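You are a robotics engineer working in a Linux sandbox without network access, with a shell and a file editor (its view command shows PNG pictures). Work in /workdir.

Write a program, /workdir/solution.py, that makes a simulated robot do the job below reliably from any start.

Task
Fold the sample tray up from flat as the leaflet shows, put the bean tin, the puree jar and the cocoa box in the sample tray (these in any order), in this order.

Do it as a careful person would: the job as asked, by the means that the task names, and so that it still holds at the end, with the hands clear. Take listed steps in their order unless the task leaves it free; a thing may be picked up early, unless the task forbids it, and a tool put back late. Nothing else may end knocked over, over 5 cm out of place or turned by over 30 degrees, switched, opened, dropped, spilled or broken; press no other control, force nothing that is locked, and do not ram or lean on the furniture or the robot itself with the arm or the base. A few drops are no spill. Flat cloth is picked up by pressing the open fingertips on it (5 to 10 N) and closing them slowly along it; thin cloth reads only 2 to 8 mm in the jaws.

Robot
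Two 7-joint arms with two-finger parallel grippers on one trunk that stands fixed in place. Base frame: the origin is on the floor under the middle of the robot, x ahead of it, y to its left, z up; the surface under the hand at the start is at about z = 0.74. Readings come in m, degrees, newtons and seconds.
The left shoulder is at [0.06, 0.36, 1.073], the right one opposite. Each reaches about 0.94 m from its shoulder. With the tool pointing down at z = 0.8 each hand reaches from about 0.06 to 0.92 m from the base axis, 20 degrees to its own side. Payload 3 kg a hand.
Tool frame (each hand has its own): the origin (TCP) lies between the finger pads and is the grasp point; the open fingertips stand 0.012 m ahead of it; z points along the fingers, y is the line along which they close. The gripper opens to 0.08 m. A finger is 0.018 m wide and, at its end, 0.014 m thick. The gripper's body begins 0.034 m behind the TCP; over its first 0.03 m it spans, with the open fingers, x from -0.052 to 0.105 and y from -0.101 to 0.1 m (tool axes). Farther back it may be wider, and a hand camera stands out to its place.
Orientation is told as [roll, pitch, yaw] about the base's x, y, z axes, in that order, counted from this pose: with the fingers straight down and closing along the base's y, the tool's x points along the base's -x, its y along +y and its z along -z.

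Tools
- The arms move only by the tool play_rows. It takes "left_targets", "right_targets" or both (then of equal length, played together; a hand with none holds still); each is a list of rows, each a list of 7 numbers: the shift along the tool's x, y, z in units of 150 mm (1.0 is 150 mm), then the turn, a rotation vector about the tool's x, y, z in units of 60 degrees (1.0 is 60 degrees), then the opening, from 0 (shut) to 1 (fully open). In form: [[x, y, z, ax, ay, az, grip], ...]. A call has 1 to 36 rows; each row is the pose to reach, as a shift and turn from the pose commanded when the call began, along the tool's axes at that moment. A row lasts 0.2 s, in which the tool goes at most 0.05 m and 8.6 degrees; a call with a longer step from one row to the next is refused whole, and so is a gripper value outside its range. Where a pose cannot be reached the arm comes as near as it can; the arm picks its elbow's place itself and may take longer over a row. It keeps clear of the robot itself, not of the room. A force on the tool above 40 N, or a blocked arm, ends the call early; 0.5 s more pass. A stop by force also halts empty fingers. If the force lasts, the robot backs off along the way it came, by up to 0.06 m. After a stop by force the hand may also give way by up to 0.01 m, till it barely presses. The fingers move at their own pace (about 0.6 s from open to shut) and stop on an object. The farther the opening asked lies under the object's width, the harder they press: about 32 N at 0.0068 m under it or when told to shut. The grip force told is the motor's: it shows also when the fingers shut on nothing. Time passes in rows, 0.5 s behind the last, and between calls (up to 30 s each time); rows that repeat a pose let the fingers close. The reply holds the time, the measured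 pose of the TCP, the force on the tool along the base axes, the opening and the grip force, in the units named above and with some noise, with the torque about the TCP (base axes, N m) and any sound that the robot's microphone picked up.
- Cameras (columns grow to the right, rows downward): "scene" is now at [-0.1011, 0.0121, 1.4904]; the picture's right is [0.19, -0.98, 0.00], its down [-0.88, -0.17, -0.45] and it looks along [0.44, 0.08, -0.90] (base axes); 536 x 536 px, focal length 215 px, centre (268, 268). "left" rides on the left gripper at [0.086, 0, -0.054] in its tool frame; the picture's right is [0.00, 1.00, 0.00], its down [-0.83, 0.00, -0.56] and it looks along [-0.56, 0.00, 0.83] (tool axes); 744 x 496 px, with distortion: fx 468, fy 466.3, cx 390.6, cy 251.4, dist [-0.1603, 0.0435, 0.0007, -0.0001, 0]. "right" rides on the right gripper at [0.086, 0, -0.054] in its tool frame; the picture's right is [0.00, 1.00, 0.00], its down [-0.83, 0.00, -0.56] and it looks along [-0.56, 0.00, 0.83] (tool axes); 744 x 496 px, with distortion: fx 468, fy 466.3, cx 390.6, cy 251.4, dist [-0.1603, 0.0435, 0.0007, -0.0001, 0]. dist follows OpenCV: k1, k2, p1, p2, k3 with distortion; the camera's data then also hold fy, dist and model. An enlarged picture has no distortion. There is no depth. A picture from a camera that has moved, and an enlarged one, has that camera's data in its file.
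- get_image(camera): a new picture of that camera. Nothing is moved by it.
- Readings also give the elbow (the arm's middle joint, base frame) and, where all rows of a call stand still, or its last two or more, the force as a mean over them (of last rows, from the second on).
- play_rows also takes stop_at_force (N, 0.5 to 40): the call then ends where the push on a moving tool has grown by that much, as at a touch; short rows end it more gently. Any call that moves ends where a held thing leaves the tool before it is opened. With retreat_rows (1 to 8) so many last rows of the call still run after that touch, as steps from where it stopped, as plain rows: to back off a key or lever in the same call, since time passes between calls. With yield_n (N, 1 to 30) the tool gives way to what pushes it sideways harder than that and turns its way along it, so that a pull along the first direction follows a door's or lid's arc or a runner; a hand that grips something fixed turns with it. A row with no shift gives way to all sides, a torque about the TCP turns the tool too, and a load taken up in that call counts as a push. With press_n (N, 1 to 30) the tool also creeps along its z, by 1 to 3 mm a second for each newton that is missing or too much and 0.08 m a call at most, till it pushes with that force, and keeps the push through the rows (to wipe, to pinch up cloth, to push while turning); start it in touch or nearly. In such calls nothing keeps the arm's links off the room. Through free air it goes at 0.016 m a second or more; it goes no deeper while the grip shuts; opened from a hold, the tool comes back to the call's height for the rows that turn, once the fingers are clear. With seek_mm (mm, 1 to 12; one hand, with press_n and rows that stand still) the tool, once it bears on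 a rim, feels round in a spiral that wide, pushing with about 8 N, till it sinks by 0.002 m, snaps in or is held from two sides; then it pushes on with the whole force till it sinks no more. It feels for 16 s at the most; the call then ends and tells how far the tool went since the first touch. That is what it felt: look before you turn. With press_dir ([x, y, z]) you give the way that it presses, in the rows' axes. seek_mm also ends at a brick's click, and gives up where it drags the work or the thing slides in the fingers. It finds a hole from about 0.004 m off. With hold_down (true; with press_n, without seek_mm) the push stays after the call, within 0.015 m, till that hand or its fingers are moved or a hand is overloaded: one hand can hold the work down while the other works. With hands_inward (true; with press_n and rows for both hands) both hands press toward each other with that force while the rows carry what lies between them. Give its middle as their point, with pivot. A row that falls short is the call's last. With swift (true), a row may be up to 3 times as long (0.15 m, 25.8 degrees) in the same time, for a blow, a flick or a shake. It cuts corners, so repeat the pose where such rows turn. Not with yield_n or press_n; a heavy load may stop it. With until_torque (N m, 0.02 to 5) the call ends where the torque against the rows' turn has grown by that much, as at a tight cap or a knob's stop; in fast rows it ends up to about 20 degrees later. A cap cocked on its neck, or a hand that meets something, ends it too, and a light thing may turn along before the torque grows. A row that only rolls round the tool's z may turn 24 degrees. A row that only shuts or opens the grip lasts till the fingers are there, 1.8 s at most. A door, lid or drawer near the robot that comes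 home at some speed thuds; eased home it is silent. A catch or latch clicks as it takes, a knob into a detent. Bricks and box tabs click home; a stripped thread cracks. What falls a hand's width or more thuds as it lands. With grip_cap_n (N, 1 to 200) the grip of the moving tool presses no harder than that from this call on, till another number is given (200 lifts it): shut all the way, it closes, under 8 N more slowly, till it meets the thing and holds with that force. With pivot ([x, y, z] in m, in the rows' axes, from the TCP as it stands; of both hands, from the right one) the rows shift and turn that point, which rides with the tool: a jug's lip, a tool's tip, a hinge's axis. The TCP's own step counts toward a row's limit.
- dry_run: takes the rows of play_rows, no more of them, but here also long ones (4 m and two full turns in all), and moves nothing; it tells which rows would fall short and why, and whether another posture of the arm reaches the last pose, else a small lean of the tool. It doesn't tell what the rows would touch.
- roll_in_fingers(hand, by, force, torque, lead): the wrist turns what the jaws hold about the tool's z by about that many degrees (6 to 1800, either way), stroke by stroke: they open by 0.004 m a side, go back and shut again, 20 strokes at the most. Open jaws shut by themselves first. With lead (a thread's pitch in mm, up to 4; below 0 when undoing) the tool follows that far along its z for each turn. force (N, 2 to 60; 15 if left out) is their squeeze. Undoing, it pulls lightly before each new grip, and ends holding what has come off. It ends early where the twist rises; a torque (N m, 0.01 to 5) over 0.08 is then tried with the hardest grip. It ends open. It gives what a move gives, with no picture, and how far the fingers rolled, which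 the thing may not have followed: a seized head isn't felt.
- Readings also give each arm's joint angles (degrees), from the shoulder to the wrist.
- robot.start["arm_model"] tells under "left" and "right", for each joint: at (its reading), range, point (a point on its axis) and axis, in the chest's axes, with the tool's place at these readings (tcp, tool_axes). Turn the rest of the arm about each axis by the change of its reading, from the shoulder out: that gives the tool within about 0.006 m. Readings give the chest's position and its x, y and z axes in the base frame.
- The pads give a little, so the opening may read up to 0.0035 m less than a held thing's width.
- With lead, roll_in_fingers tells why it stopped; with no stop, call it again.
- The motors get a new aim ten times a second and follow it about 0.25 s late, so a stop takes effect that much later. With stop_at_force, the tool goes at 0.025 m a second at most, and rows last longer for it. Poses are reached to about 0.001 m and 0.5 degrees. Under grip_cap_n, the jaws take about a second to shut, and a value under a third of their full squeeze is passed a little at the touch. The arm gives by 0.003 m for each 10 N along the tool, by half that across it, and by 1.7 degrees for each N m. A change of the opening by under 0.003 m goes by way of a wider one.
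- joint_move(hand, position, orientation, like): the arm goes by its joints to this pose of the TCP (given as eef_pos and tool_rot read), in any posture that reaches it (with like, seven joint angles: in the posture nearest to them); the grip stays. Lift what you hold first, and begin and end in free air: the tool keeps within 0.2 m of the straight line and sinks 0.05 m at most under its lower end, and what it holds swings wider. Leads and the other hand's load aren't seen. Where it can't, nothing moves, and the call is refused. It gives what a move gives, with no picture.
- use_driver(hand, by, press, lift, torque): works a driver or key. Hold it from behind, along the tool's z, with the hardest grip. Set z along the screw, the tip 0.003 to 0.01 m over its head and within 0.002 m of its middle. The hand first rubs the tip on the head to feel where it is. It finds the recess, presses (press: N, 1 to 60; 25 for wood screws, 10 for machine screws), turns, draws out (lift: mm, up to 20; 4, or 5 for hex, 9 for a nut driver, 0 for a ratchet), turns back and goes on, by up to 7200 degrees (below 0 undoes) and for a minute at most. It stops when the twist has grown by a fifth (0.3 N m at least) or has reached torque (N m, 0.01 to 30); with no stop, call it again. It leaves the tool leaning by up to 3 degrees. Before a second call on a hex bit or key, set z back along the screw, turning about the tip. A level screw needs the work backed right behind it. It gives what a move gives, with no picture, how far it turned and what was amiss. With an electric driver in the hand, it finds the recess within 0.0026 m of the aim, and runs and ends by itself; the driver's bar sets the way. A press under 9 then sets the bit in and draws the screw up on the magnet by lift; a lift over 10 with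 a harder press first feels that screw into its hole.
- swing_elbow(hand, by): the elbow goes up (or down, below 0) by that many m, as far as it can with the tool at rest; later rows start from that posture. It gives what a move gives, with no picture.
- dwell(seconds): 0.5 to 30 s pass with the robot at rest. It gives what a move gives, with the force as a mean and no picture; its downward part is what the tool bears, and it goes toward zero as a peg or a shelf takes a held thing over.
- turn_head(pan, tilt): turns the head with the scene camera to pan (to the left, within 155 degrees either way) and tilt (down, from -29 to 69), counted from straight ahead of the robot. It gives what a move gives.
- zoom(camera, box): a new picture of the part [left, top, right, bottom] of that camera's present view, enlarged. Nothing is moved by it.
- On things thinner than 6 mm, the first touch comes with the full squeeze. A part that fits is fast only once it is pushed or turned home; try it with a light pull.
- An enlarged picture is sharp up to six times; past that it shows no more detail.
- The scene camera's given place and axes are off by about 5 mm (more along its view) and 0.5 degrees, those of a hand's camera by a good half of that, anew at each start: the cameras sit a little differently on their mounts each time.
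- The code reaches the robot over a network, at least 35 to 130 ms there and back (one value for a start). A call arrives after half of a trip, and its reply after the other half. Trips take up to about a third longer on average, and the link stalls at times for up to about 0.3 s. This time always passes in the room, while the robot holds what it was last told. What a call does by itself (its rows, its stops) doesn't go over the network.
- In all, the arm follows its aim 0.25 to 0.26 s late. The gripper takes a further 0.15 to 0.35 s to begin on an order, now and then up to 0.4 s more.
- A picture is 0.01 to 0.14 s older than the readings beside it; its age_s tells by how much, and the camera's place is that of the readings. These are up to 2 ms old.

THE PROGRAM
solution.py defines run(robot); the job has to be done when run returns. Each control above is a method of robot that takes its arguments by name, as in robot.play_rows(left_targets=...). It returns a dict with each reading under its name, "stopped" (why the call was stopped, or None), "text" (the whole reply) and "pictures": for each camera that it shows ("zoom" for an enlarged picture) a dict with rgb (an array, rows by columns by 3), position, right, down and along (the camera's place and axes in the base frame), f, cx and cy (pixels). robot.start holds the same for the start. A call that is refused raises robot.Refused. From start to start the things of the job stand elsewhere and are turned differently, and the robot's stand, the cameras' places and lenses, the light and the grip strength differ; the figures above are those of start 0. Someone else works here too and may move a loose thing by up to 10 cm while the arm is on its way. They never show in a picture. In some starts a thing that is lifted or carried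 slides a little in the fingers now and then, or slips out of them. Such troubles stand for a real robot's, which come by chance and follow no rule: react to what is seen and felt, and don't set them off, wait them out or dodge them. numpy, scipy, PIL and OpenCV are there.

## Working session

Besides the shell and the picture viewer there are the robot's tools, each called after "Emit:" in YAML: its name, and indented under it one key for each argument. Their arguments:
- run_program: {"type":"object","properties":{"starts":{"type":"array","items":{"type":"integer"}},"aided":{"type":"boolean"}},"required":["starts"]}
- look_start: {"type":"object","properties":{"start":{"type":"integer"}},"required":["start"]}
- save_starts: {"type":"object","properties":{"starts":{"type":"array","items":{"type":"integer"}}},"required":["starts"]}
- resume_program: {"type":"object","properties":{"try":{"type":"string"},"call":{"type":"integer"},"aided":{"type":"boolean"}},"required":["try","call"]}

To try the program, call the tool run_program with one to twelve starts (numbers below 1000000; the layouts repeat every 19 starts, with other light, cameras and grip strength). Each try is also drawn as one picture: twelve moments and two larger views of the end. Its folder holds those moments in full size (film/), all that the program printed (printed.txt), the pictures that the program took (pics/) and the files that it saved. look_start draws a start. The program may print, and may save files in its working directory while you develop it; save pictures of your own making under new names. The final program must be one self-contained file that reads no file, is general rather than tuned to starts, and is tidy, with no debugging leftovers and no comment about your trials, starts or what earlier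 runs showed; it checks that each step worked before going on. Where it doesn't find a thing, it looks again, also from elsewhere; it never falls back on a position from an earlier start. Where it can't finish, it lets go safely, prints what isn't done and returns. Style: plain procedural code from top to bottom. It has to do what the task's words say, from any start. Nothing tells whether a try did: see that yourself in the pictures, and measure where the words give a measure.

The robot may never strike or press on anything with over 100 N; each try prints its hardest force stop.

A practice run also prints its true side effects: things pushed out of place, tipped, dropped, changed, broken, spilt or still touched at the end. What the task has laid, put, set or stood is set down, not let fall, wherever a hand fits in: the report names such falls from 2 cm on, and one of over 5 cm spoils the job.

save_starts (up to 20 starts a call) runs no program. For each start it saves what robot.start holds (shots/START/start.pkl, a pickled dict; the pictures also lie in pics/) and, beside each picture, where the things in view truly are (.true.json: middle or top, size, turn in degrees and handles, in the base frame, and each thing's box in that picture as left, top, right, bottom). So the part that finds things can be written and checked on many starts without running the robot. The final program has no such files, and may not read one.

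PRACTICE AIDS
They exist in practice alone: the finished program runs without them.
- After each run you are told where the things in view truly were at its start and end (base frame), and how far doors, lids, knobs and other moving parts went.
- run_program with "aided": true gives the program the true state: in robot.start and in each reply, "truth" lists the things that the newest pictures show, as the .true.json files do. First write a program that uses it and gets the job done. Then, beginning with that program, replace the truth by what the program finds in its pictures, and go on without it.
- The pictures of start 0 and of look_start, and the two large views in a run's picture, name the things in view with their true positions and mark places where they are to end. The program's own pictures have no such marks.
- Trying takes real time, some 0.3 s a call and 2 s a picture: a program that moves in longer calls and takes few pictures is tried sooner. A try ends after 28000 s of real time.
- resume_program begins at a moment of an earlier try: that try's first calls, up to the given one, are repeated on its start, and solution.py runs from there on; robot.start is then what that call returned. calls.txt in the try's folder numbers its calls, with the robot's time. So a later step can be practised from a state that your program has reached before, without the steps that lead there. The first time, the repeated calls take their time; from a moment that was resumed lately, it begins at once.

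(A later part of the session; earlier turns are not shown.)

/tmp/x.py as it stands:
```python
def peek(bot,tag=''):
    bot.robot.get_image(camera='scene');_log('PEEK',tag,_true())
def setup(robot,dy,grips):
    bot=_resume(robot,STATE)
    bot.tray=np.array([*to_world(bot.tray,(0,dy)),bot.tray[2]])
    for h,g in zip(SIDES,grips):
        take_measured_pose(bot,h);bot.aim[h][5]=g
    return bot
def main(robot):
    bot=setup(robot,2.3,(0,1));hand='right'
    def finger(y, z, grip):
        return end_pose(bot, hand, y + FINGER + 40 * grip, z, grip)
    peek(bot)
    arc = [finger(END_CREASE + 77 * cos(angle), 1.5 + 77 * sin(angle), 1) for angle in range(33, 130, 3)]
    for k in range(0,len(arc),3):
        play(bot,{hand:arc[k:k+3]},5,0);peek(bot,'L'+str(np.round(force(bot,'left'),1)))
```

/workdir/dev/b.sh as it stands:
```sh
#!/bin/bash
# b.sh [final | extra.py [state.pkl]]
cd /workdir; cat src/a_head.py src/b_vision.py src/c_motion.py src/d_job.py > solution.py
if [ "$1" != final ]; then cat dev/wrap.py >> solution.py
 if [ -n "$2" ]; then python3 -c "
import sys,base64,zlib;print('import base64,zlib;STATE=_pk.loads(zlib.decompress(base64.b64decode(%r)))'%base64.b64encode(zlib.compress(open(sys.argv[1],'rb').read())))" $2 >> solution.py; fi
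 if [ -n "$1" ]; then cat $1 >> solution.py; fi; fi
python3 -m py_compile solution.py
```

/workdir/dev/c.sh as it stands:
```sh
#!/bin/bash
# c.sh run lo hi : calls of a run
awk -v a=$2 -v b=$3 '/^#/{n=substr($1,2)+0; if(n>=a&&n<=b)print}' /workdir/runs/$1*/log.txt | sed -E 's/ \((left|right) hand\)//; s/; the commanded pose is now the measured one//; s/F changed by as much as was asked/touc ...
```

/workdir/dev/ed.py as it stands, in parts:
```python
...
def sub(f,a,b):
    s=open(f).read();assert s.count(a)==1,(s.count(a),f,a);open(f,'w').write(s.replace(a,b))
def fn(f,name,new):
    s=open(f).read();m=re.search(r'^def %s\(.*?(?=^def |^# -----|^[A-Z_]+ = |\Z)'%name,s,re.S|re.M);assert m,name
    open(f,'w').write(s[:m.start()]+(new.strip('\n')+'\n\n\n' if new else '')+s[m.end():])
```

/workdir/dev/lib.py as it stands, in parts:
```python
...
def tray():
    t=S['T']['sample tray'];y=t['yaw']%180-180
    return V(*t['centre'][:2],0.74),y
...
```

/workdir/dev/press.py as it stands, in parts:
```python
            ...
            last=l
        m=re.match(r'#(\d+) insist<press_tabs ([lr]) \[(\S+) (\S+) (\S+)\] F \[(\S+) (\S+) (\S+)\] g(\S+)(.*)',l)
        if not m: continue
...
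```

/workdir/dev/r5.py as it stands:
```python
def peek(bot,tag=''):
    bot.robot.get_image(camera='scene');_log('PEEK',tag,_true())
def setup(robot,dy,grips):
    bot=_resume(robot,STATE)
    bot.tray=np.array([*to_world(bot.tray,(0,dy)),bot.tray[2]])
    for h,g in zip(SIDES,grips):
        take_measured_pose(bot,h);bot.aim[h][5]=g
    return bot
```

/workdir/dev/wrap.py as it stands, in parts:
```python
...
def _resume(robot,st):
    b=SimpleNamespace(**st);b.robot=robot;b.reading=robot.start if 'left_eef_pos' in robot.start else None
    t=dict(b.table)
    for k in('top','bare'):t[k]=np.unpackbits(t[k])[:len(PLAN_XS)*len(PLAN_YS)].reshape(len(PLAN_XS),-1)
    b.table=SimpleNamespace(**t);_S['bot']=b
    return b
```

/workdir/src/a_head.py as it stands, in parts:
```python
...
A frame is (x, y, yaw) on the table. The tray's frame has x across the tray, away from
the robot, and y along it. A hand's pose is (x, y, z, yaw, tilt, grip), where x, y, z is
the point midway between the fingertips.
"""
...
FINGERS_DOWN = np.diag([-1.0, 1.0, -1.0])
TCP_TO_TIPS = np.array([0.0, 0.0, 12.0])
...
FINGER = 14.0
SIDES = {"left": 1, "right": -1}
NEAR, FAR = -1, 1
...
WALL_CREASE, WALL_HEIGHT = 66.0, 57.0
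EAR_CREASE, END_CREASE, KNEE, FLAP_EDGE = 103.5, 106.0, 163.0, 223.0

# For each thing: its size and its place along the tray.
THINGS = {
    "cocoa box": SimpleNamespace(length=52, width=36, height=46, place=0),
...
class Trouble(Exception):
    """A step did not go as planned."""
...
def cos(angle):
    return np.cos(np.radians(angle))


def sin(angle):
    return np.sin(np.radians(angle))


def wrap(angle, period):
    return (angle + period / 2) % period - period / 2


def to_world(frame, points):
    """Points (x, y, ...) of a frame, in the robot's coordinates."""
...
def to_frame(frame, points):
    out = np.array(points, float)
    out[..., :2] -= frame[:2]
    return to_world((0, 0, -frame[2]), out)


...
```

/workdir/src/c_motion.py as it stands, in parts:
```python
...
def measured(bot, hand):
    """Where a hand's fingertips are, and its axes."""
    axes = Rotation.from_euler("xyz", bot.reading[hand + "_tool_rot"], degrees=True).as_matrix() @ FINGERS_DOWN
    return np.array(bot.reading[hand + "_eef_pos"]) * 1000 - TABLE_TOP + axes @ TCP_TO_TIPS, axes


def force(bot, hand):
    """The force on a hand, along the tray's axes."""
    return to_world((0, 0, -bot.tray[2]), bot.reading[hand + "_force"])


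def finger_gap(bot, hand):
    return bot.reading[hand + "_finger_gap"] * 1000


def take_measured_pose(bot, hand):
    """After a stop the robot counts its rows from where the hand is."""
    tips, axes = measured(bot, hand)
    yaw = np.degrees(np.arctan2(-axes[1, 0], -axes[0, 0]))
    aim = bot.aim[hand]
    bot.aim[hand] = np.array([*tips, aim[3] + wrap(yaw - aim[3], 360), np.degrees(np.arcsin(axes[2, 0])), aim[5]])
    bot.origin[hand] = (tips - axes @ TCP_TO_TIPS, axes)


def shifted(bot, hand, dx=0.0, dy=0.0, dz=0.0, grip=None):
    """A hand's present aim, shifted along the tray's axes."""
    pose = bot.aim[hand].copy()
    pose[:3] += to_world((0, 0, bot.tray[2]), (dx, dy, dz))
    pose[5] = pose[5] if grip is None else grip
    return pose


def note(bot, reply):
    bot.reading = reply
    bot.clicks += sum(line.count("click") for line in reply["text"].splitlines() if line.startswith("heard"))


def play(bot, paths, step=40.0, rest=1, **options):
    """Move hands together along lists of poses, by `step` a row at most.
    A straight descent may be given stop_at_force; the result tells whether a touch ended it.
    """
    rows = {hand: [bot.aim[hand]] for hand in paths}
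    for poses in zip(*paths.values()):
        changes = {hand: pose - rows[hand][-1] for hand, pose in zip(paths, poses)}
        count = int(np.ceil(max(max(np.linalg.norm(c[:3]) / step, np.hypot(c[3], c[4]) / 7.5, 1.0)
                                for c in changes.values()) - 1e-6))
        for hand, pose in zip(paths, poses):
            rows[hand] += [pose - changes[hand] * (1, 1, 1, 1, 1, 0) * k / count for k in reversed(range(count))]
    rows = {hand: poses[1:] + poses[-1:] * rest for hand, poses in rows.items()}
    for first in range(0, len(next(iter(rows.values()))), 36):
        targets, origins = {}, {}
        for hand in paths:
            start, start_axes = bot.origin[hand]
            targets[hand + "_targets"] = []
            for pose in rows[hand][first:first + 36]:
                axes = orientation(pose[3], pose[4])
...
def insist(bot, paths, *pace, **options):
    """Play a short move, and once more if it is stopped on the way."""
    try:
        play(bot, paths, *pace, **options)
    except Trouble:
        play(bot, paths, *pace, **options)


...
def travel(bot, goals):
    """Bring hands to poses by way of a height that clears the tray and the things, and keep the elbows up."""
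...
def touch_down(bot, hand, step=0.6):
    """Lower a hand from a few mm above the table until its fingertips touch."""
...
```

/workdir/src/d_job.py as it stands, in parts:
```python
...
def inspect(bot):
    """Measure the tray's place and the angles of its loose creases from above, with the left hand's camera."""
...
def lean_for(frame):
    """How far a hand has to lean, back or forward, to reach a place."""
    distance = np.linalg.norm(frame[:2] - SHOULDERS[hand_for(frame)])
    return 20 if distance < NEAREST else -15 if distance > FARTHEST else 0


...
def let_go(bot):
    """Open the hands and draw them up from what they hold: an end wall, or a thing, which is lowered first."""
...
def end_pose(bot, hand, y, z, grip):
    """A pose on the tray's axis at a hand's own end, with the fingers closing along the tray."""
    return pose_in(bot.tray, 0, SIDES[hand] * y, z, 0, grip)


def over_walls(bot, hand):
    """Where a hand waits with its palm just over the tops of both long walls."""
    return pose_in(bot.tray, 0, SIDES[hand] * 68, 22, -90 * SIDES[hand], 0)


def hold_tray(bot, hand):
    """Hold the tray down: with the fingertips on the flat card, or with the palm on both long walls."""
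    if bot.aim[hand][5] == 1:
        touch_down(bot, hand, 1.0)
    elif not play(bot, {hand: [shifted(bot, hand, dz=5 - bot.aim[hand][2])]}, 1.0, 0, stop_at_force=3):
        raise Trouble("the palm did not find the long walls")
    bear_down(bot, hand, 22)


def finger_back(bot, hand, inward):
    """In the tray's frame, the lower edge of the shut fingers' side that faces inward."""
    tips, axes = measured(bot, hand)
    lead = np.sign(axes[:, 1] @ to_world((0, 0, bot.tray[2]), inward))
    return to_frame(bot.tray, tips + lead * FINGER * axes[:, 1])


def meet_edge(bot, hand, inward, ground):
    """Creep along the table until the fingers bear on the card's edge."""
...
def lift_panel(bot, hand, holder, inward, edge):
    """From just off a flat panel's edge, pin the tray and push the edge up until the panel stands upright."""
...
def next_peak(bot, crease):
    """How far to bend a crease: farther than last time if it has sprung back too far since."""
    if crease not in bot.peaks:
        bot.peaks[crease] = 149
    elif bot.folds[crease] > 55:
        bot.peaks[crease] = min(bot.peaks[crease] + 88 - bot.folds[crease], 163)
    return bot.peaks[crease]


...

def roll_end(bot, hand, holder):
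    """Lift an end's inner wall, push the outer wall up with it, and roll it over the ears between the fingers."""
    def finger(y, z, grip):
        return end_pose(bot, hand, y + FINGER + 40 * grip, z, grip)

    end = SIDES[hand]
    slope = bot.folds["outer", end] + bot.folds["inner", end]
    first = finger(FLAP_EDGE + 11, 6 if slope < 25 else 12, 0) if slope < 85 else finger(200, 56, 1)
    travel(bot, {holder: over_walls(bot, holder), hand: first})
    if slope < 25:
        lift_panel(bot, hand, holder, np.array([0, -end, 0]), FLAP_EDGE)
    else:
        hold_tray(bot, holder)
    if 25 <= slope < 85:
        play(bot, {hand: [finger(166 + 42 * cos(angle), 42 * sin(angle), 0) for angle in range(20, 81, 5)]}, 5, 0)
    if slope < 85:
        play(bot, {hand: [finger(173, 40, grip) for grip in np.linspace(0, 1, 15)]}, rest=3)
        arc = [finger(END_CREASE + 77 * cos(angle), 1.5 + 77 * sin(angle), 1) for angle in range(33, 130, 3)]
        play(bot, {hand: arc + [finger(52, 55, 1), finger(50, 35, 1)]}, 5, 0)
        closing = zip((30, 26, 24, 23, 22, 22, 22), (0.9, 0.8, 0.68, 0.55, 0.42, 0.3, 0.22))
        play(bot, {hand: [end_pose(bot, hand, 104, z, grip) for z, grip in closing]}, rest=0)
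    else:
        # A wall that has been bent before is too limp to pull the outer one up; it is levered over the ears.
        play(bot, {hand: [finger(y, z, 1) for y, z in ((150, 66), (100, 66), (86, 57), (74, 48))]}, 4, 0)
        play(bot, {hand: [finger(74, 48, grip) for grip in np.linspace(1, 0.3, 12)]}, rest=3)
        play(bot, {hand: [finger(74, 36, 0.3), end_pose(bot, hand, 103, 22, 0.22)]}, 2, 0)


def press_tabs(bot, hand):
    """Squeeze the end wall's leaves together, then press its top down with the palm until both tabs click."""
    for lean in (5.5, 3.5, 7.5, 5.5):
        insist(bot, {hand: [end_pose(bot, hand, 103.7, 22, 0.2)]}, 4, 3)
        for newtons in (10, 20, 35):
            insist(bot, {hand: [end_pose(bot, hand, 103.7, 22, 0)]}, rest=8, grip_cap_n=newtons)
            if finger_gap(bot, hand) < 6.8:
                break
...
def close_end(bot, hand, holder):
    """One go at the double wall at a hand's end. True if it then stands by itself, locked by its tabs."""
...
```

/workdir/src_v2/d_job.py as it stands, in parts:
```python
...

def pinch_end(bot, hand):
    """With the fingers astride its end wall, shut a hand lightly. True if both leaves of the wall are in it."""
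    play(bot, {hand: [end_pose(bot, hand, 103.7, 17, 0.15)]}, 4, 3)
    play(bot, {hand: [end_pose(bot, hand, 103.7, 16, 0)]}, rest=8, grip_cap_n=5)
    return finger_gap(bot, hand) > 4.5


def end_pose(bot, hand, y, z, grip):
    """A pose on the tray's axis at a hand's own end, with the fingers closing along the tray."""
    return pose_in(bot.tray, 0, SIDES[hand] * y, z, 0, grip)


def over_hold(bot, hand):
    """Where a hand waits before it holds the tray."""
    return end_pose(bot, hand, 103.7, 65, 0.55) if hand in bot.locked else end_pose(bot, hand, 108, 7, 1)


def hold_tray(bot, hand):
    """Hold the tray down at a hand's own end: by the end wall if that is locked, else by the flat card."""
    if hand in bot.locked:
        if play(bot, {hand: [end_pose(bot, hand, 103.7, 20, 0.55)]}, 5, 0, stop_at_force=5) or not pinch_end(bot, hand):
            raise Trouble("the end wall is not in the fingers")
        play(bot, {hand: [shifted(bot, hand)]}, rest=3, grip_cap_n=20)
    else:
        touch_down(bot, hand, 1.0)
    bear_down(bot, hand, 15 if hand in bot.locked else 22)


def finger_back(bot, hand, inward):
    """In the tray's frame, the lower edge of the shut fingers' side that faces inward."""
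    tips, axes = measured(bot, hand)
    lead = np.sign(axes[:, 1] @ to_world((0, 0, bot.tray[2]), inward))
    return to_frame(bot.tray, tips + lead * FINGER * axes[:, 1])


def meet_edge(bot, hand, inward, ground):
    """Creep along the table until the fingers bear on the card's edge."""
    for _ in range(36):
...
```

```bash
cd /workdir; for r in runs/047*; do echo "== $r"; awk '/^INSPECT/{b="";f="";for(i=1;i<=NF;i++){if($i~/^bw=/)b=substr($i,4);if($i~/^fw=/)f=substr($i,4)}; s=b"/"f; if(s!=p&&b!="")printf "%s ",s; p=s} /hold_tray<(fold_ears|lift_panel|roll_end)/&&!/bear_down/{x=$4;gsub(/\[/,"",x);z=$6;gsub(/\]/,"",z)} /bear_down/{y=$4;gsub(/\[/,"",y);w=$6;gsub(/\]/,"",w); if(p~/^[0-9]/)printf "<%s dx%.1f dz%.1f> ",$3,y-x,w-z}END{print ""}' $r/log.txt | cut -c1-330; done; X="travel|survey|inspect|park" C=170 dev/c.sh 047_start22 300 362
```

```text
== runs/047_start22
86/86 <l dx1.6 dz-0.3> 84/86 <l dx2.0 dz-0.6> 82/86 <r dx2.3 dz-0.3> 78/86 <l dx2.6 dz-0.9> 76/86 <l dx1.6 dz-0.9> 77/82 <l dx1.5 dz-0.4> 77/81 <l dx1.2 dz-0.6> 78/79 <l dx0.3 dz-0.1> 78/78 <l dx1.4 dz-0.1> <l dx0.7 dz-0.2> 78/79 <l dx1.4 dz-0.3> 78/78 <l dx2.3 dz-0.4> 
== runs/047_start25
88/88 <l dx2.9 dz-0.3> 85/89 <r dx2.1 dz-0.5> 82/89 <l dx2.7 dz-0.5> 84/86 <l dx3.5 dz-0.3> 88/86 <l dx1.8 dz0.0> 87/88 <l dx3.1 dz-0.6> 88/87 <l dx2.2 dz-0.5> 88/86 <l dx2.0 dz-0.2> 88/85 <l dx1.5 dz0.1> 87/87 <l dx1.4 dz-0.3> 88/86 <l dx1.7 dz-0.5> 
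== runs/047_start27
87/ <l dx-0.0 dz2.0> 86/87 87/87 <l dx1.9 dz-0.2> 87/86 <r dx2.5 dz-0.7> 87/84 <l dx2.2 dz-0.5> 87/85 <r dx0.4 dz-0.5> 88/86 
== runs/047_start28
12/ <l dx1.5 dz2.0> 88/ <l dx-1.4 dz1.9> 88/88 <l dx2.5 dz-0.1> 89/87 <r dx1.5 dz-0.3> 89/84 <l dx2.0 dz-0.1> 88/84 <r dx0.7 dz-0.5> 88/85 
== runs/047_start31
86/88 85/88 <l dx2.4 dz-0.5> 83/89 <r dx2.5 dz-0.3> 81/89 <l dx2.5 dz-0.4> 85/85 <r dx0.8 dz-0.4> 
== runs/047_start34
86/87 <l dx4.3 dz-0.9> 83/88 <r dx3.7 dz-0.8> 82/88 <l dx3.3 dz-0.2> 85/88 <l dx3.3 dz0.1> 83/88 <l dx3.6 dz-0.6> 87/88 <l dx2.8 dz-0.3> 85/90 <r dx1.3 dz-0.7> 85/91 
#313 hold_tray l [0.6 66.9 11.8] F [-0.5 1.0 0.3] g0.0 stopped in row 13: touch t622 j15,26
#314 bear_down<hold_tray l [2.6 66.4 11.2] F [0.9 5.3 23.3] g0.0 t624 j16,26
#317 crease_ear r [35.3 -75.7 35.8] F [-0.1 -1.0 -0.3] g0.0 t635 j16,18
#318 crease_ear l [2.5 65.7 11.1] F [0.1 3.5 22.3] g0.0 r [35.3 -75.9 35.8] F [0.1 -0.3 -0.6] g0.0 t648 j16,18
#319 crease_ear r [40.5 -128.7 85.0] F [-0.5 -0.5 -1.7] g0.0 t651 j16,23
#323 crease_ear r [-34.7 -76.0 36.3] F [0.3 -0.0 0.0] g0.0 t662 j16,19
#324 crease_ear l [2.3 65.3 11.1] F [0.0 1.5 21.9] g0.0 r [-34.6 -76.2 36.3] F [0.4 -0.3 0.1] g0.0 t675 j16,20
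#325 crease_ear r [-40.1 -128.0 84.7] F [0.4 -0.3 -0.5] g0.0 t678 j16,30
#343 hold_tray r [1.1 -68.0 11.5] F [-0.3 -0.5 0.6] g0.0 stopped in row 13: touch t712 j18,20
#344 bear_down<hold_tray r [3.4 -67.5 11.2] F [1.4 -2.3 19.6] g0.0 t714 j18,20
#347 crease_ear l [33.6 79.7 37.0] F [-0.4 1.2 -0.5] g0.1 t725 j13,20
#348 crease_ear l [33.7 79.7 37.3] F [-0.2 1.2 0.3] g0.1 r [3.9 -67.4 11.1] F [0.3 -1.1 22.8] g0.0 t738 j13,20
#349 crease_ear l [41.8 129.4 86.9] F [-0.3 0.1 0.2] g0.1 t741 j17,20
#353 crease_ear l [-31.8 80.0 34.5] F [0.7 -0.1 1.6] g0.1 t753 j16,20
#354 crease_ear l [-32.0 80.0 34.2] F [1.5 -0.0 1.8] g0.1 r [3.7 -67.0 11.2] F [1.3 -1.5 22.3] g0.0 t765 j16,20
#355 crease_ear l [-42.1 129.1 81.5] F [0.4 0.7 0.0] g0.1 t768 j26,20
```

```bash
cd /workdir; cp -r src src_v3; cat dev/ed.py; grep -nE "\[5\]|\[3\]|\[4\]|np\.array\(\[|orientation\(" src/c_motion.py src/d_job.py | cut -c1-170
```

```text
import re
A,B,C,D=['/workdir/src/'+n+'.py' for n in('a_head','b_vision','c_motion','d_job')]
def sub(f,a,b):
    s=open(f).read();assert s.count(a)==1,(s.count(a),f,a);open(f,'w').write(s.replace(a,b))
def fn(f,name,new):
    s=open(f).read();m=re.search(r'^def %s\(.*?(?=^def |^# -----|^[A-Z_]+ = |\Z)'%name,s,re.S|re.M);assert m,name
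    open(f,'w').write(s[:m.start()]+(new.strip('\n')+'\n\n\n' if new else '')+s[m.end():])
src/c_motion.py:4:SHOULDERS = {hand: np.array([60.0, side * 360.0]) for hand, side in SIDES.items()}
src/c_motion.py:5:PARKED = {hand: np.array([400, side * 520, 320, 0, 0, 1.0]) for hand, side in SIDES.items()}
src/c_motion.py:11:def orientation(yaw, tilt):
src/c_motion.py:16:    return np.array([*to_world(frame, (x, y, z)), frame[2] + yaw, tilt, grip])
src/c_motion.py:39:    bot.aim[hand] = np.array([*tips, aim[3] + wrap(yaw - aim[3], 360), np.degrees(np.arcsin(axes[2, 0])), aim[5]])
src/c_motion.py:47:    pose[5] = pose[5] if grip is None else grip
src/c_motion.py:64:        count = int(np.ceil(max(max(np.linalg.norm(c[:3]) / step, np.hypot(c[3], c[4]) / 7.5, 1.0)
src/c_motion.py:75:                axes = orientation(pose[3], pose[4])
src/c_motion.py:79:                targets[hand + "_targets"].append([*shift.tolist(), *turn.tolist(), float(pose[5])])
src/c_motion.py:111:    pose[5] = goal[5]
src/c_motion.py:166:    rows = [[0.0] * 6 + [float(bot.aim[hand][5])]] * 8
src/d_job.py:38:        pose[:3] -= orientation(pose[3], pose[4]) @ TIPS_TO_CAMERA
src/d_job.py:71:    yaws = np.arange(-90, 91, 15) if thing.length == thing.width else wrap(frame[2] + np.array([0, 90]), 180)
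src/d_job.py:96:        travel(bot, {hand: np.array([*above, yaw, lean_for(frame), 1])})
src/d_job.py:108:    lean = bot.aim[hand][4]
src/d_job.py:130:    way = np.linspace(low, [goal[0], goal[1], low[2], goal[2], low[4], 0], 40)
src/d_job.py:131:    clear = np.linalg.norm(way[:, :2] - SHOULDERS[hand], axis=1) > NEAREST - 3 * abs(low[4])
src/d_job.py:168:        gap, height, grip = finger_gap(bot, hand), bot.aim[hand][2], bot.aim[hand][5]
src/d_job.py:207:    move_thing(bot, name, hand, (*spot, bot.aim[hand][3]))
src/d_job.py:238:    return [np.array([*to_world(table.edge, (depth, 0)), table.edge[2]]) for depth in (near, far, ends)]
src/d_job.py:298:    if bot.aim[hand][5] == 1:
src/d_job.py:335:    bot.tray = np.array([*to_world(bot.tray, inward[:2] * error), bot.tray[2]])
src/d_job.py:355:        lift_panel(bot, "right", "left", np.array([-side, 0, 0]), edge)
src/d_job.py:427:        lift_panel(bot, hand, holder, np.array([0, -end, 0]), FLAP_EDGE)
src/d_job.py:601:        bot.aim[hand] = np.array([0, 0, 0, 0, 0, 1.0])
```

```bash
cd /workdir; cat > /tmp/e.py <<'E'
import sys;sys.path.insert(0,'dev')
from ed import *
sub(A,"A hand's pose is (x, y, z, yaw, tilt, grip), where x, y, z is\nthe point midway between the fingertips.","A hand's pose is (x, y, z, yaw, tilt, roll, grip), where\nx, y, z is the point midway between the fingertips.")
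sub(C,"320, 0, 0, 1.0])","320, 0, 0, 0, 1.0])")
fn(C,'orientation','''
def orientation(pose):
    return Rotation.from_euler("xyz", pose[5:2:-1], degrees=True).as_matrix() @ FINGERS_DOWN
''')
fn(C,'pose_in','''
def pose_in(frame, x, y, z, yaw, grip, tilt=0, roll=0):
    return np.array([*to_world(frame, (x, y, z)), frame[2] + yaw, tilt, roll, grip])
''')
fn(C,'take_measured_pose','''
def take_measured_pose(bot, hand):
    """After a stop the robot counts its rows from where the hand is."""
    tips, axes = measured(bot, hand)
    roll, tilt, yaw = bot.reading[hand + "_tool_rot"]
    aim = bot.aim[hand]
    bot.aim[hand] = np.array([*tips, aim[3] + wrap(yaw - aim[3], 360), tilt, roll, aim[6]])
    bot.origin[hand] = (tips - axes @ TCP_TO_TIPS, axes)
''')
sub(C,"pose[5] = pose[5] if grip is None else grip","pose[6] = pose[6] if grip is None else grip")
sub(C,"np.hypot(c[3], c[4]) / 7.5","np.linalg.norm(c[3:6]) / 7.5")
sub(C,"(1, 1, 1, 1, 1, 0)","(1, 1, 1, 1, 1, 1, 0)")
sub(C,"orientation(pose[3], pose[4])","orientation(pose)")
sub(C,"float(pose[5])])","float(pose[6])])")
sub(C,"pose[5] = goal[5]","pose[6] = goal[6]")
fn(C,'bear_down','''
def bear_down(bot, hand, newtons, dx=0.0):
    """Press a hand down on what it touches, and draw it across the tray, until this hand moves again."""
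    shift = bot.origin[hand][1].T @ to_world((0, 0, bot.tray[2]), (dx, 0, 0)) / 150
    rows = [[*(shift * min(k / 5, 1)).tolist(), 0, 0, 0, float(bot.aim[hand][6])] for k in range(1, 9)]
    note(bot, bot.robot.play_rows(**{hand + "_targets": rows}, press_n=newtons, hold_down=True))
    take_measured_pose(bot, hand)
    if bot.reading["stopped"] or force(bot, hand)[2] < 0.4 * newtons:
        raise Trouble("the card is not held down")
''')
sub(D,"orientation(pose[3], pose[4])","orientation(pose)")
sub(D,"yaw, lean_for(frame), 1])","yaw, lean_for(frame), 0, 1])")
sub(D,"goal[2], low[4], 0], 40)","goal[2], low[4], 0, 0], 40)")
sub(D,"bot.aim[hand][2], bot.aim[hand][5]","bot.aim[hand][2], bot.aim[hand][6]")
sub(D,"np.array([0, 0, 0, 0, 0, 1.0])","np.array([0, 0, 0, 0, 0, 0, 1.0])")
fn(D,'hold_tray','''
def hold_tray(bot, hand):
    """Hold the tray down: with the fingertips on the flat card, or with the palm on both long walls."""
    if bot.aim[hand][6] == 1:
        touch_down(bot, hand, 1.0)
        bear_down(bot, hand, 22)
        return
    if not play(bot, {hand: [shifted(bot, hand, dz=5 - bot.aim[hand][2])]}, 1.0, 0, stop_at_force=3):
        raise Trouble("the palm did not find the long walls")
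    # The palm takes the walls' tops along as the arm gives. It is steered to leave both equally upright,
    # since a wall that leans out lifts its ears into the way of the end walls.
    goal = to_frame(bot.tray, measured(bot, hand)[0])[0] + 0.4 * (bot.folds[FAR] - bot.folds[NEAR])
    for give in (2.5, 0):
        miss = goal - to_frame(bot.tray, measured(bot, hand)[0])[0]
        if give or abs(miss) > 0.8:
            bear_down(bot, hand, 22, miss - give)
''')
sub(D,"bot.peaks[crease] = 149","bot.peaks[crease] = 151 if crease in (NEAR, FAR) else 149")
fn(D,'roll_end','''
def roll_end(bot, hand, holder):
    """Lift an end's inner wall, push the outer wall up with it, and roll it over the ears between the fingers."""
    end = SIDES[hand]

    def finger(y, z, grip):
        """The lower edge of the inner finger's back at y, z."""
        return end_pose(bot, hand, y + FINGER + 40 * grip, z, grip)

    def slanted(y, z, grip, roll):
        """The outer fingertip at y, z, and the inner one higher."""
        return pose_in(bot.tray, 0, end * (y - 40 * grip * cos(roll)), z + 40 * grip * sin(roll), 0, grip,
                       roll=-end * roll)

    slope = bot.folds["outer", end] + bot.folds["inner", end]
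    first = finger(FLAP_EDGE + 11, 6 if slope < 25 else 12, 0) if slope < 85 else slanted(245, 32, 0.75, 30)
    travel(bot, {holder: over_walls(bot, holder), hand: first})
    if slope < 25:
        lift_panel(bot, hand, holder, np.array([0, -end, 0]), FLAP_EDGE)
    else:
        hold_tray(bot, holder)
    if 25 <= slope < 85:
        play(bot, {hand: [finger(166 + 42 * cos(angle), 42 * sin(angle), 0) for angle in range(20, 81, 5)]}, 5, 0)
    if slope < 85:
        play(bot, {hand: [finger(173, 40, grip) for grip in np.linspace(0, 1, 15)]}, rest=3)
        arc = [finger(END_CREASE + 77 * cos(angle), 1.5 + 77 * sin(angle), 1) for angle in range(33, 130, 3)]
        play(bot, {hand: arc + [finger(52, 55, 1), finger(50, 35, 1)]}, 5, 0)
    else:
        # An inner wall that has been bent before is too limp to pull the outer one up; the outer finger does that.
        play(bot, {hand: [slanted(138, 32, 0.75, 30), slanted(122, 40, 0.7, 30), slanted(108, 42, 0.62, 30),
                          slanted(108, 22, 0.62, 30)]}, 4, 0)
        play(bot, {hand: [slanted(124, 25, 0.8, 15), finger(50, 35, 1)]}, 3, 0)
    closing = zip((30, 26, 24, 23, 22, 22, 22), (0.9, 0.8, 0.68, 0.55, 0.42, 0.3, 0.22))
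    play(bot, {hand: [end_pose(bot, hand, 104, z, grip) for z, grip in closing]}, rest=0)
''')
fn(D,'press_tabs','''
def pinch_end(bot, hand):
    """Squeeze the end wall's leaves together, and correct the tray's place by where they are felt."""
    insist(bot, {hand: [end_pose(bot, hand, END_WALL, 22, 0.2)]}, 4, 3)
    for newtons in (10, 20, 35):
        insist(bot, {hand: [end_pose(bot, hand, END_WALL, 22, 0)]}, rest=8, grip_cap_n=newtons)
        if finger_gap(bot, hand) < 6.8:
            break
    if finger_gap(bot, hand) < 4:
        raise Trouble("the end wall is not between the fingers")
    for _ in range(4):
        push = force(bot, hand)[1] - SIDES[hand] * 1.0
        if abs(push) < 1.5:
            return
        bot.tray = np.array([*to_world(bot.tray, (0, np.clip(push / 2.5, -3, 3))), bot.tray[2]])
        insist(bot, {hand: [end_pose(bot, hand, END_WALL, 22, 0)]}, 1, 4)


def press_tabs(bot, hand):
    """Hold the end wall's leaves so that the tabs stand over the slots, and press its top down with the palm."""
    for gap, lean in ((6.2, 4), (6.8, 2), (5.6, 5.5), (7.4, 4), (6.2, 6), (6.5, 2)):
        pinch_end(bot, hand)
        # Now the fingers only keep the wall upright: a hard grip or lean would take up the palm's push.
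        y, z, grip = END_WALL, 14.5, gap / 80
        insist(bot, {hand: [end_pose(bot, hand, y - 1, 22, 0.13), end_pose(bot, hand, y - 1, 16.5, 0.13)]}, 2, 3)
        insist(bot, {hand: [end_pose(bot, hand, y, 16.5, grip)]}, rest=8, grip_cap_n=12)
        for _ in range(12):
            if bot.clicks >= 2:
                break
            insist(bot, {hand: [end_pose(bot, hand, y, z, grip)]}, 0.5, 2)
            _, outward, upward = force(bot, hand) * (1, SIDES[hand], 1)
            y += np.clip((outward - lean) / 8, -0.4, 0.8)
            z -= np.clip((30 - upward) / 7, -1, 1.8)
        insist(bot, {hand: [end_pose(bot, hand, y, measured(bot, hand)[0][2] + 0.5, grip)]}, 2, 2)
        if bot.clicks >= 2:
            return
''')
sub(A,"EAR_CREASE, END_CREASE, KNEE, FLAP_EDGE = 103.5, 106.0, 163.0, 223.0\n","EAR_CREASE, END_CREASE, KNEE, FLAP_EDGE = 103.5, 106.0, 163.0, 223.0\n# The middle of a finished end wall.\nEND_WALL = 103.7\n")
sub('dev/wrap.py',"    t=dict(b.table)\n","    b.aim={h:(np.insert(a,5,0) if len(a)==6 else a) for h,a in b.aim.items()}\n    t=dict(b.table)\n")
sub('dev/r5.py',"aim[h][5]","aim[h][6]")
E
python3 /tmp/e.py; sed -i "s/ insist<press_tabs (\[lr\])/ insist<(?:press_tabs|pinch_end) ([lr])/" dev/press.py; grep -n "insist" dev/press.py
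cp dev/r5.py /tmp/x.py; cat >> /tmp/x.py <<'E'
def main(robot):
    bot=setup(robot,2.6,(0,0.22));hand='right'
    bot.loose=[NEAR,FAR,(FAR,1),(NEAR,1),('outer',-1),('inner',-1)]
    peek(bot);press_tabs(bot,hand);peek(bot);let_go(bot);inspect(bot)
E
dev/b.sh /tmp/x.py runs/047_start25/state305.pkl
```

```text
10:        m=re.match(r'#(\d+) insist<(?:press_tabs|pinch_end) ([lr]) \[(\S+) (\S+) (\S+)\] F \[(\S+) (\S+) (\S+)\] g(\S+)(.*)',l)
```

Emit:
resume_program:
  try: "047_start25"
  call: 334
  aided: true

```text
start 25: the program ran to its end; ended at 764 s after 37 calls; force stops 1, the hardest at 40 N; side effects: none; picture: runs/049_start25/film.png
truly, at the start (base frame, m): sample tray middle [0.439, 0.051, 0.741], turned -125.0 degrees; bean tin middle [0.406, 0.418, 0.765], turned 130.0 degrees; sample tray inside top [0.443, 0.049, 0.742], turned -125.0 degrees; puree jar middle [0.317, -0.173, 0.764], turned 150.0 degrees; cocoa box middle [0.573, -0.136, 0.763], turned 43.0 degrees; sample tray left inner wall middle [0.552, 0.211, 0.741], turned to 0.0 degrees (shut 90.0, open 0.0); sample tray left wall top middle [0.535, 0.186, 0.741], turned to 0.0 degrees (shut 90.0, open 0.0); sample tray left front ear middle [0.44, 0.214, 0.741], turned to 0.0 degrees (shut 90.0, open 0.0); sample tray left outer wall middle [0.517, 0.161, 0.741], turned to 0.0 degrees (shut 90.0, open 0.0); sample tray left back ear middle [0.592, 0.106, 0.741], turned to 0.0 degrees (shut 90.0, open 0.0); sample tray right back ear middle [0.439, -0.111, 0.741], turned to 0.0 degrees (shut 90.0, open 0.0); leaflet middle [0.802, -0.025, 0.873], turned -94.0 degrees; sample tray front wall middle [0.362, 0.106, 0.741], turned to 0.0 degrees (shut 90.0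, open 0.0); sample tray back wall middle [0.517, -0.003, 0.741], turned to 0.0 degrees (shut 90.0, open 0.0); sample tray right outer wall middle [0.362, -0.058, 0.741], turned to 0.0 degrees (shut 90.0, open 0.0); sample tray right wall top middle [0.344, -0.084, 0.741], turned to 0.0 degrees (shut 90.0, open 0.0)
truly, at the end (base frame, m): sample tray middle [0.442, -0.001, 0.741], turned -91.0 degrees; bean tin middle [0.406, 0.418, 0.765], turned 130.0 degrees; sample tray inside top [0.446, -0.001, 0.742], turned -91.0 degrees; puree jar middle [0.364, -0.41, 0.764], turned 150.0 degrees; cocoa box middle [0.608, -0.28, 0.763], turned 43.0 degrees; sample tray right wall top middle [0.441, -0.105, 0.798], turned to 86.0 degrees (shut 90.0, open 0.0); sample tray back wall middle [0.511, -0.002, 0.769], turned to 84.4 degrees (shut 90.0, open 0.0); sample tray front wall middle [0.374, 0.0, 0.77], turned to 85.2 degrees (shut 90.0, open 0.0); sample tray left back ear middle [0.483, 0.103, 0.771], turned to 88.0 degrees (shut 90.0, open 0.0); sample tray left front ear middle [0.405, 0.104, 0.77], turned to 88.6 degrees (shut 90.0, open 0.0); sample tray right inner wall middle [0.441, -0.102, 0.77], turned to 93.2 degrees (shut 90.0, open 0.0); sample tray right outer wall middle [0.441, -0.107, 0.77], turned to 89.5 degrees (shut 90.0, open 0.0); sample tray right back ear middle [0.48, -0.105, 0.771], turned to 89.5 degrees (shut 90.0, open 0.0); sample tray right front ear middle [0.402, -0.104, 0.77], turned to 89.5 degrees (shut 90.0, open 0.0); sample tray left outer wall middle [0.444, 0.133, 0.741], turned to 0.1 degrees (shut 90.0, open 0.0); sample tray left wall top middle [0.445, 0.164, 0.741], turned to 0.5 degrees (shut 90.0, open 0.0)
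truly, parts that move: sample tray left inner wall turns from 90 (shut) to 0 (open) degrees: 0 at the start, 0 to 0 on the way, -0 at the end; sample tray left wall top turns from 90 (shut) to 0 (open) degrees: 0 at the start, 0 to 0.7 on the way, 0.5 at the end; sample tray left front ear turns from 90 (shut) to 0 (open) degrees: 0 at the start, -24.8 to 148.8 on the way, 88.6 at the end; sample tray left outer wall turns from 90 (shut) to 0 (open) degrees: 0 at the start, -0.1 to 0.1 on the way, 0.1 at the end; sample tray left back ear turns from 90 (shut) to 0 (open) degrees: 0 at the start, -22.9 to 148.1 on the way, 88 at the end; sample tray right back ear turns from 90 (shut) to 0 (open) degrees: 0 at the start, -22.9 to 146.8 on the way, 89.5 at the end; sample tray front wall turns from 90 (shut) to 0 (open) degrees: 0 at the start, 0 to 148 on the way, 85.2 at the end; sample tray back wall turns from 90 (shut) to 0 (open) degrees: 0 at the start, 0 to 147.3 on the way, 84.4 at the end
```

```bash
cd /workdir; cat > dev/v.sh <<'E'
#!/bin/bash
# v.sh : calls of the last run, short
cd /workdir; r=$(ls -d runs/* | tail -1); grep -vE "get_image|zoom|travel<|${X:-zzz}" $r/log.txt | sed -E 's/ j-?[0-9]+,-?[0-9]+$//; s/insist<//; s/ \((left|right) hand\)//; s/; the commanded pose is now the measured one//; s/F changed by as much as was asked/touch/' | cut -c1-${C:-140}
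E
chmod +x dev/v.sh; dev/v.sh
```

```text
PEEK  TRUE [441 -3 -1.0] bw=81 fw=88 lbe=88 lfe=89 riw=120
#2 pinch_end r [1.6 -105.1 21.7] F [4.0 -1.8 3.4] g17.3 t699
#3 pinch_end r [0.9 -108.4 20.7] F [2.8 -10.6 4.4] g6.6 t702
#4 pinch_end r [0.9 -105.6 20.6] F [4.0 -2.6 1.3] g6.4 t704
#5 pinch_end r [0.9 -104.9 20.6] F [3.1 0.7 1.3] g6.4 t705
#6 pinch_end r [0.7 -105.6 20.6] F [5.8 -2.1 -0.1] g6.4 t707
#7 press_tabs r [-0.8 -103.6 15.4] F [-1.3 -1.9 6.0] g11.0 t709
#8 press_tabs r [-0.7 -105.0 15.4] F [-2.4 -1.8 5.2] g7.7 t712
#9 press_tabs r [-0.6 -105.1 15.4] F [-1.5 -0.8 8.5] g7.5 t714
#10 press_tabs r [-0.3 -105.1 15.2] F [-2.5 -2.6 13.1] g7.5 t716
#11 press_tabs r [-0.2 -104.9 15.0] F [-2.6 -5.0 15.7] g7.7 t717
#12 press_tabs r [-0.1 -104.5 14.2] F [-5.2 -5.3 20.6] g8.3 t719
#13 press_tabs r [0.1 -104.5 13.7] F [-5.9 -4.2 23.2] g8.8 t721
#14 press_tabs r [0.1 -104.6 13.7] F [-6.1 -5.3 24.4] g8.7 t722
#15 press_tabs r [0.4 -104.7 13.9] F [-7.0 -4.6 26.3] g8.7 t724
#16 press_tabs r [0.4 -104.7 13.9] F [-4.4 -5.8 30.4] g8.7 t725
#17 press_tabs r [0.4 -104.7 13.9] F [-4.0 -5.4 29.8] g8.7 t726
#18 press_tabs r [0.4 -104.9 13.9] F [-7.2 -3.7 29.1] g8.4 t728
#19 press_tabs r [0.5 -104.9 13.9] F [-7.6 -2.5 28.7] g8.4 t729
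#20 press_tabs r [0.5 -104.9 13.9] F [-7.3 -3.2 28.8] g8.4 t730
#21 press_tabs r [0.3 -105.1 14.0] F [-1.1 -1.7 5.4] g8.2 t732
#22 pinch_end r [-0.4 -105.0 19.6] F [-0.9 1.1 -0.3] g16.1 t734
#23 pinch_end r [-0.9 -105.8 19.6] F [0.9 -1.8 0.6] g6.5 t737
#24 press_tabs r [-0.5 -103.9 14.9] F [-0.9 0.0 1.6] g11.0 t739
#25 press_tabs r [-0.5 -105.5 15.1] F [0.6 -2.8 0.5] g6.7 t741
#26 press_tabs r [-0.5 -105.5 14.9] F [-0.6 -3.4 4.9] g6.7 t743
#27 press_tabs r [-0.3 -105.5 14.7] F [-2.3 -2.2 10.3] g6.5 t745
#28 press_tabs r [-0.1 -105.5 14.3] F [-2.8 -2.7 16.2] g6.8 t746
#29 press_tabs r [0.1 -104.5 12.7] F [-3.7 -3.0 13.6] g16.4 heard: click click t749
#30 press_tabs r [0.2 -105.6 12.8] F [2.8 -1.4 3.9] g6.4 t751
DONE press_tabs 30 None
PEEK  TRUE [443 -1 -1.0] bw=85 fw=85 lbe=88 lfe=89 riw=93
#32 let_go<main r [0.1 -105.7 13.2] F [-0.2 0.2 0.3] g80.0 t754
#33 let_go<main r [-1.7 -105.1 65.9] F [-0.6 0.8 0.1] g80.0 t756
INSPECT 37 [444.5 -3.5 -0.8] [86 86 89 90 90 71] TRUE [442 -1 -1.0] bw=84 fw=85 lbe=88 lfe=89 rbe=90 rfe=90 riw=93 row=90 rwt=86
END 37 cpu 1.9 wall 18:29:09 from 18:17:31
```

```bash
cd /workdir; cp dev/r5.py /tmp/x.py; cat >> /tmp/x.py <<'E'
_play=play
def main(robot):
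    global play
    bot=setup(robot,2.6,(0,0.22));hand='right'
    bot.loose=[NEAR,FAR,(FAR,1),(NEAR,1),('outer',-1),('inner',-1)]
    let_go(bot);inspect(bot)
    def play(bot,paths,*a,**k):
        if _sys._getframe(1).f_code.co_name=='roll_end':
            for p in paths['right']:
                _play(bot,{'right':[p]},*a,**k);peek(bot)
        else: return _play(bot,paths,*a,**k)
    close_end(bot,'right','left')
E
dev/b.sh /tmp/x.py runs/047_start25/state305.pkl
```

```text
(no output)
```

Emit:
resume_program:
  try: "047_start25"
  call: 334
  aided: true

```text
start 25: the program ran to its end; ended at 1000 s after 177 calls; force stops 0; side effects: none; picture: runs/050_start25/film.png
truly, at the start (base frame, m): sample tray middle [0.439, 0.051, 0.741], turned -125.0 degrees; bean tin middle [0.406, 0.418, 0.765], turned 130.0 degrees; sample tray inside top [0.443, 0.049, 0.742], turned -125.0 degrees; puree jar middle [0.317, -0.173, 0.764], turned 150.0 degrees; cocoa box middle [0.573, -0.136, 0.763], turned 43.0 degrees; sample tray left inner wall middle [0.552, 0.211, 0.741], turned to 0.0 degrees (shut 90.0, open 0.0); sample tray left wall top middle [0.535, 0.186, 0.741], turned to 0.0 degrees (shut 90.0, open 0.0); sample tray left front ear middle [0.44, 0.214, 0.741], turned to 0.0 degrees (shut 90.0, open 0.0); sample tray left outer wall middle [0.517, 0.161, 0.741], turned to 0.0 degrees (shut 90.0, open 0.0); sample tray left back ear middle [0.592, 0.106, 0.741], turned to 0.0 degrees (shut 90.0, open 0.0); sample tray right back ear middle [0.439, -0.111, 0.741], turned to 0.0 degrees (shut 90.0, open 0.0); leaflet middle [0.802, -0.025, 0.873], turned -94.0 degrees; sample tray front wall middle [0.362, 0.106, 0.741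], turned to 0.0 degrees (shut 90.0, open 0.0); sample tray back wall middle [0.517, -0.003, 0.741], turned to 0.0 degrees (shut 90.0, open 0.0); sample tray right outer wall middle [0.362, -0.058, 0.741], turned to 0.0 degrees (shut 90.0, open 0.0); sample tray right wall top middle [0.344, -0.084, 0.741], turned to 0.0 degrees (shut 90.0, open 0.0)
truly, at the end (base frame, m): sample tray middle [0.44, -0.003, 0.741], turned -90.0 degrees; bean tin middle [0.406, 0.418, 0.765], turned 130.0 degrees; sample tray inside top [0.444, -0.003, 0.742], turned -90.0 degrees; puree jar middle [0.364, -0.41, 0.764], turned 150.0 degrees; cocoa box middle [0.608, -0.28, 0.763], turned 43.0 degrees; sample tray back wall middle [0.508, -0.004, 0.77], turned to 86.4 degrees (shut 90.0, open 0.0); sample tray right inner wall middle [0.44, -0.133, 0.81], turned to 75.7 degrees (shut 90.0, open 0.0); sample tray front wall middle [0.372, -0.003, 0.769], turned to 85.0 degrees (shut 90.0, open 0.0); sample tray left back ear middle [0.479, 0.101, 0.77], turned to 87.8 degrees (shut 90.0, open 0.0); sample tray left front ear middle [0.402, 0.101, 0.77], turned to 88.4 degrees (shut 90.0, open 0.0); sample tray right back ear middle [0.478, -0.109, 0.77], turned to 86.5 degrees (shut 90.0, open 0.0); sample tray right front ear middle [0.401, -0.109, 0.77], turned to 84.8 degrees (shut 90.0, open 0.0); sample tray right outer wall middle [0.44, -0.128, 0.763], turned to 48.8 degrees (shut 90.0, open 0.0); sample tray left outer wall middle [0.441, 0.131, 0.741], turned to 0.8 degrees (shut 90.0, open 0.0); sample tray left wall top middle [0.441, 0.162, 0.742], turned to 0.4 degrees (shut 90.0, open 0.0); sample tray left inner wall middle [0.442, 0.192, 0.742], turned to -0.1 degrees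 (shut 90.0, open 0.0)
truly, parts that move: sample tray left inner wall turns from 90 (shut) to 0 (open) degrees: 0 at the start, -0.1 to 0 on the way, -0.1 at the end; sample tray left wall top turns from 90 (shut) to 0 (open) degrees: 0 at the start, 0 to 0.5 on the way, 0.4 at the end; sample tray left front ear turns from 90 (shut) to 0 (open) degrees: 0 at the start, 0 to 88.6 on the way, 88.4 at the end; sample tray left outer wall turns from 90 (shut) to 0 (open) degrees: 0 at the start, 0 to 1.3 on the way, 0.8 at the end; sample tray left back ear turns from 90 (shut) to 0 (open) degrees: 0 at the start, 0 to 88 on the way, 87.8 at the end; sample tray right back ear turns from 90 (shut) to 0 (open) degrees: 0 at the start, 0 to 89.8 on the way, 86.5 at the end; sample tray front wall turns from 90 (shut) to 0 (open) degrees: 0 at the start, 0 to 88.7 on the way, 85 at the end; sample tray back wall turns from 90 (shut) to 0 (open) degrees: 0 at the start, 0 to 86.4 on the way, 86.4 at the end
```

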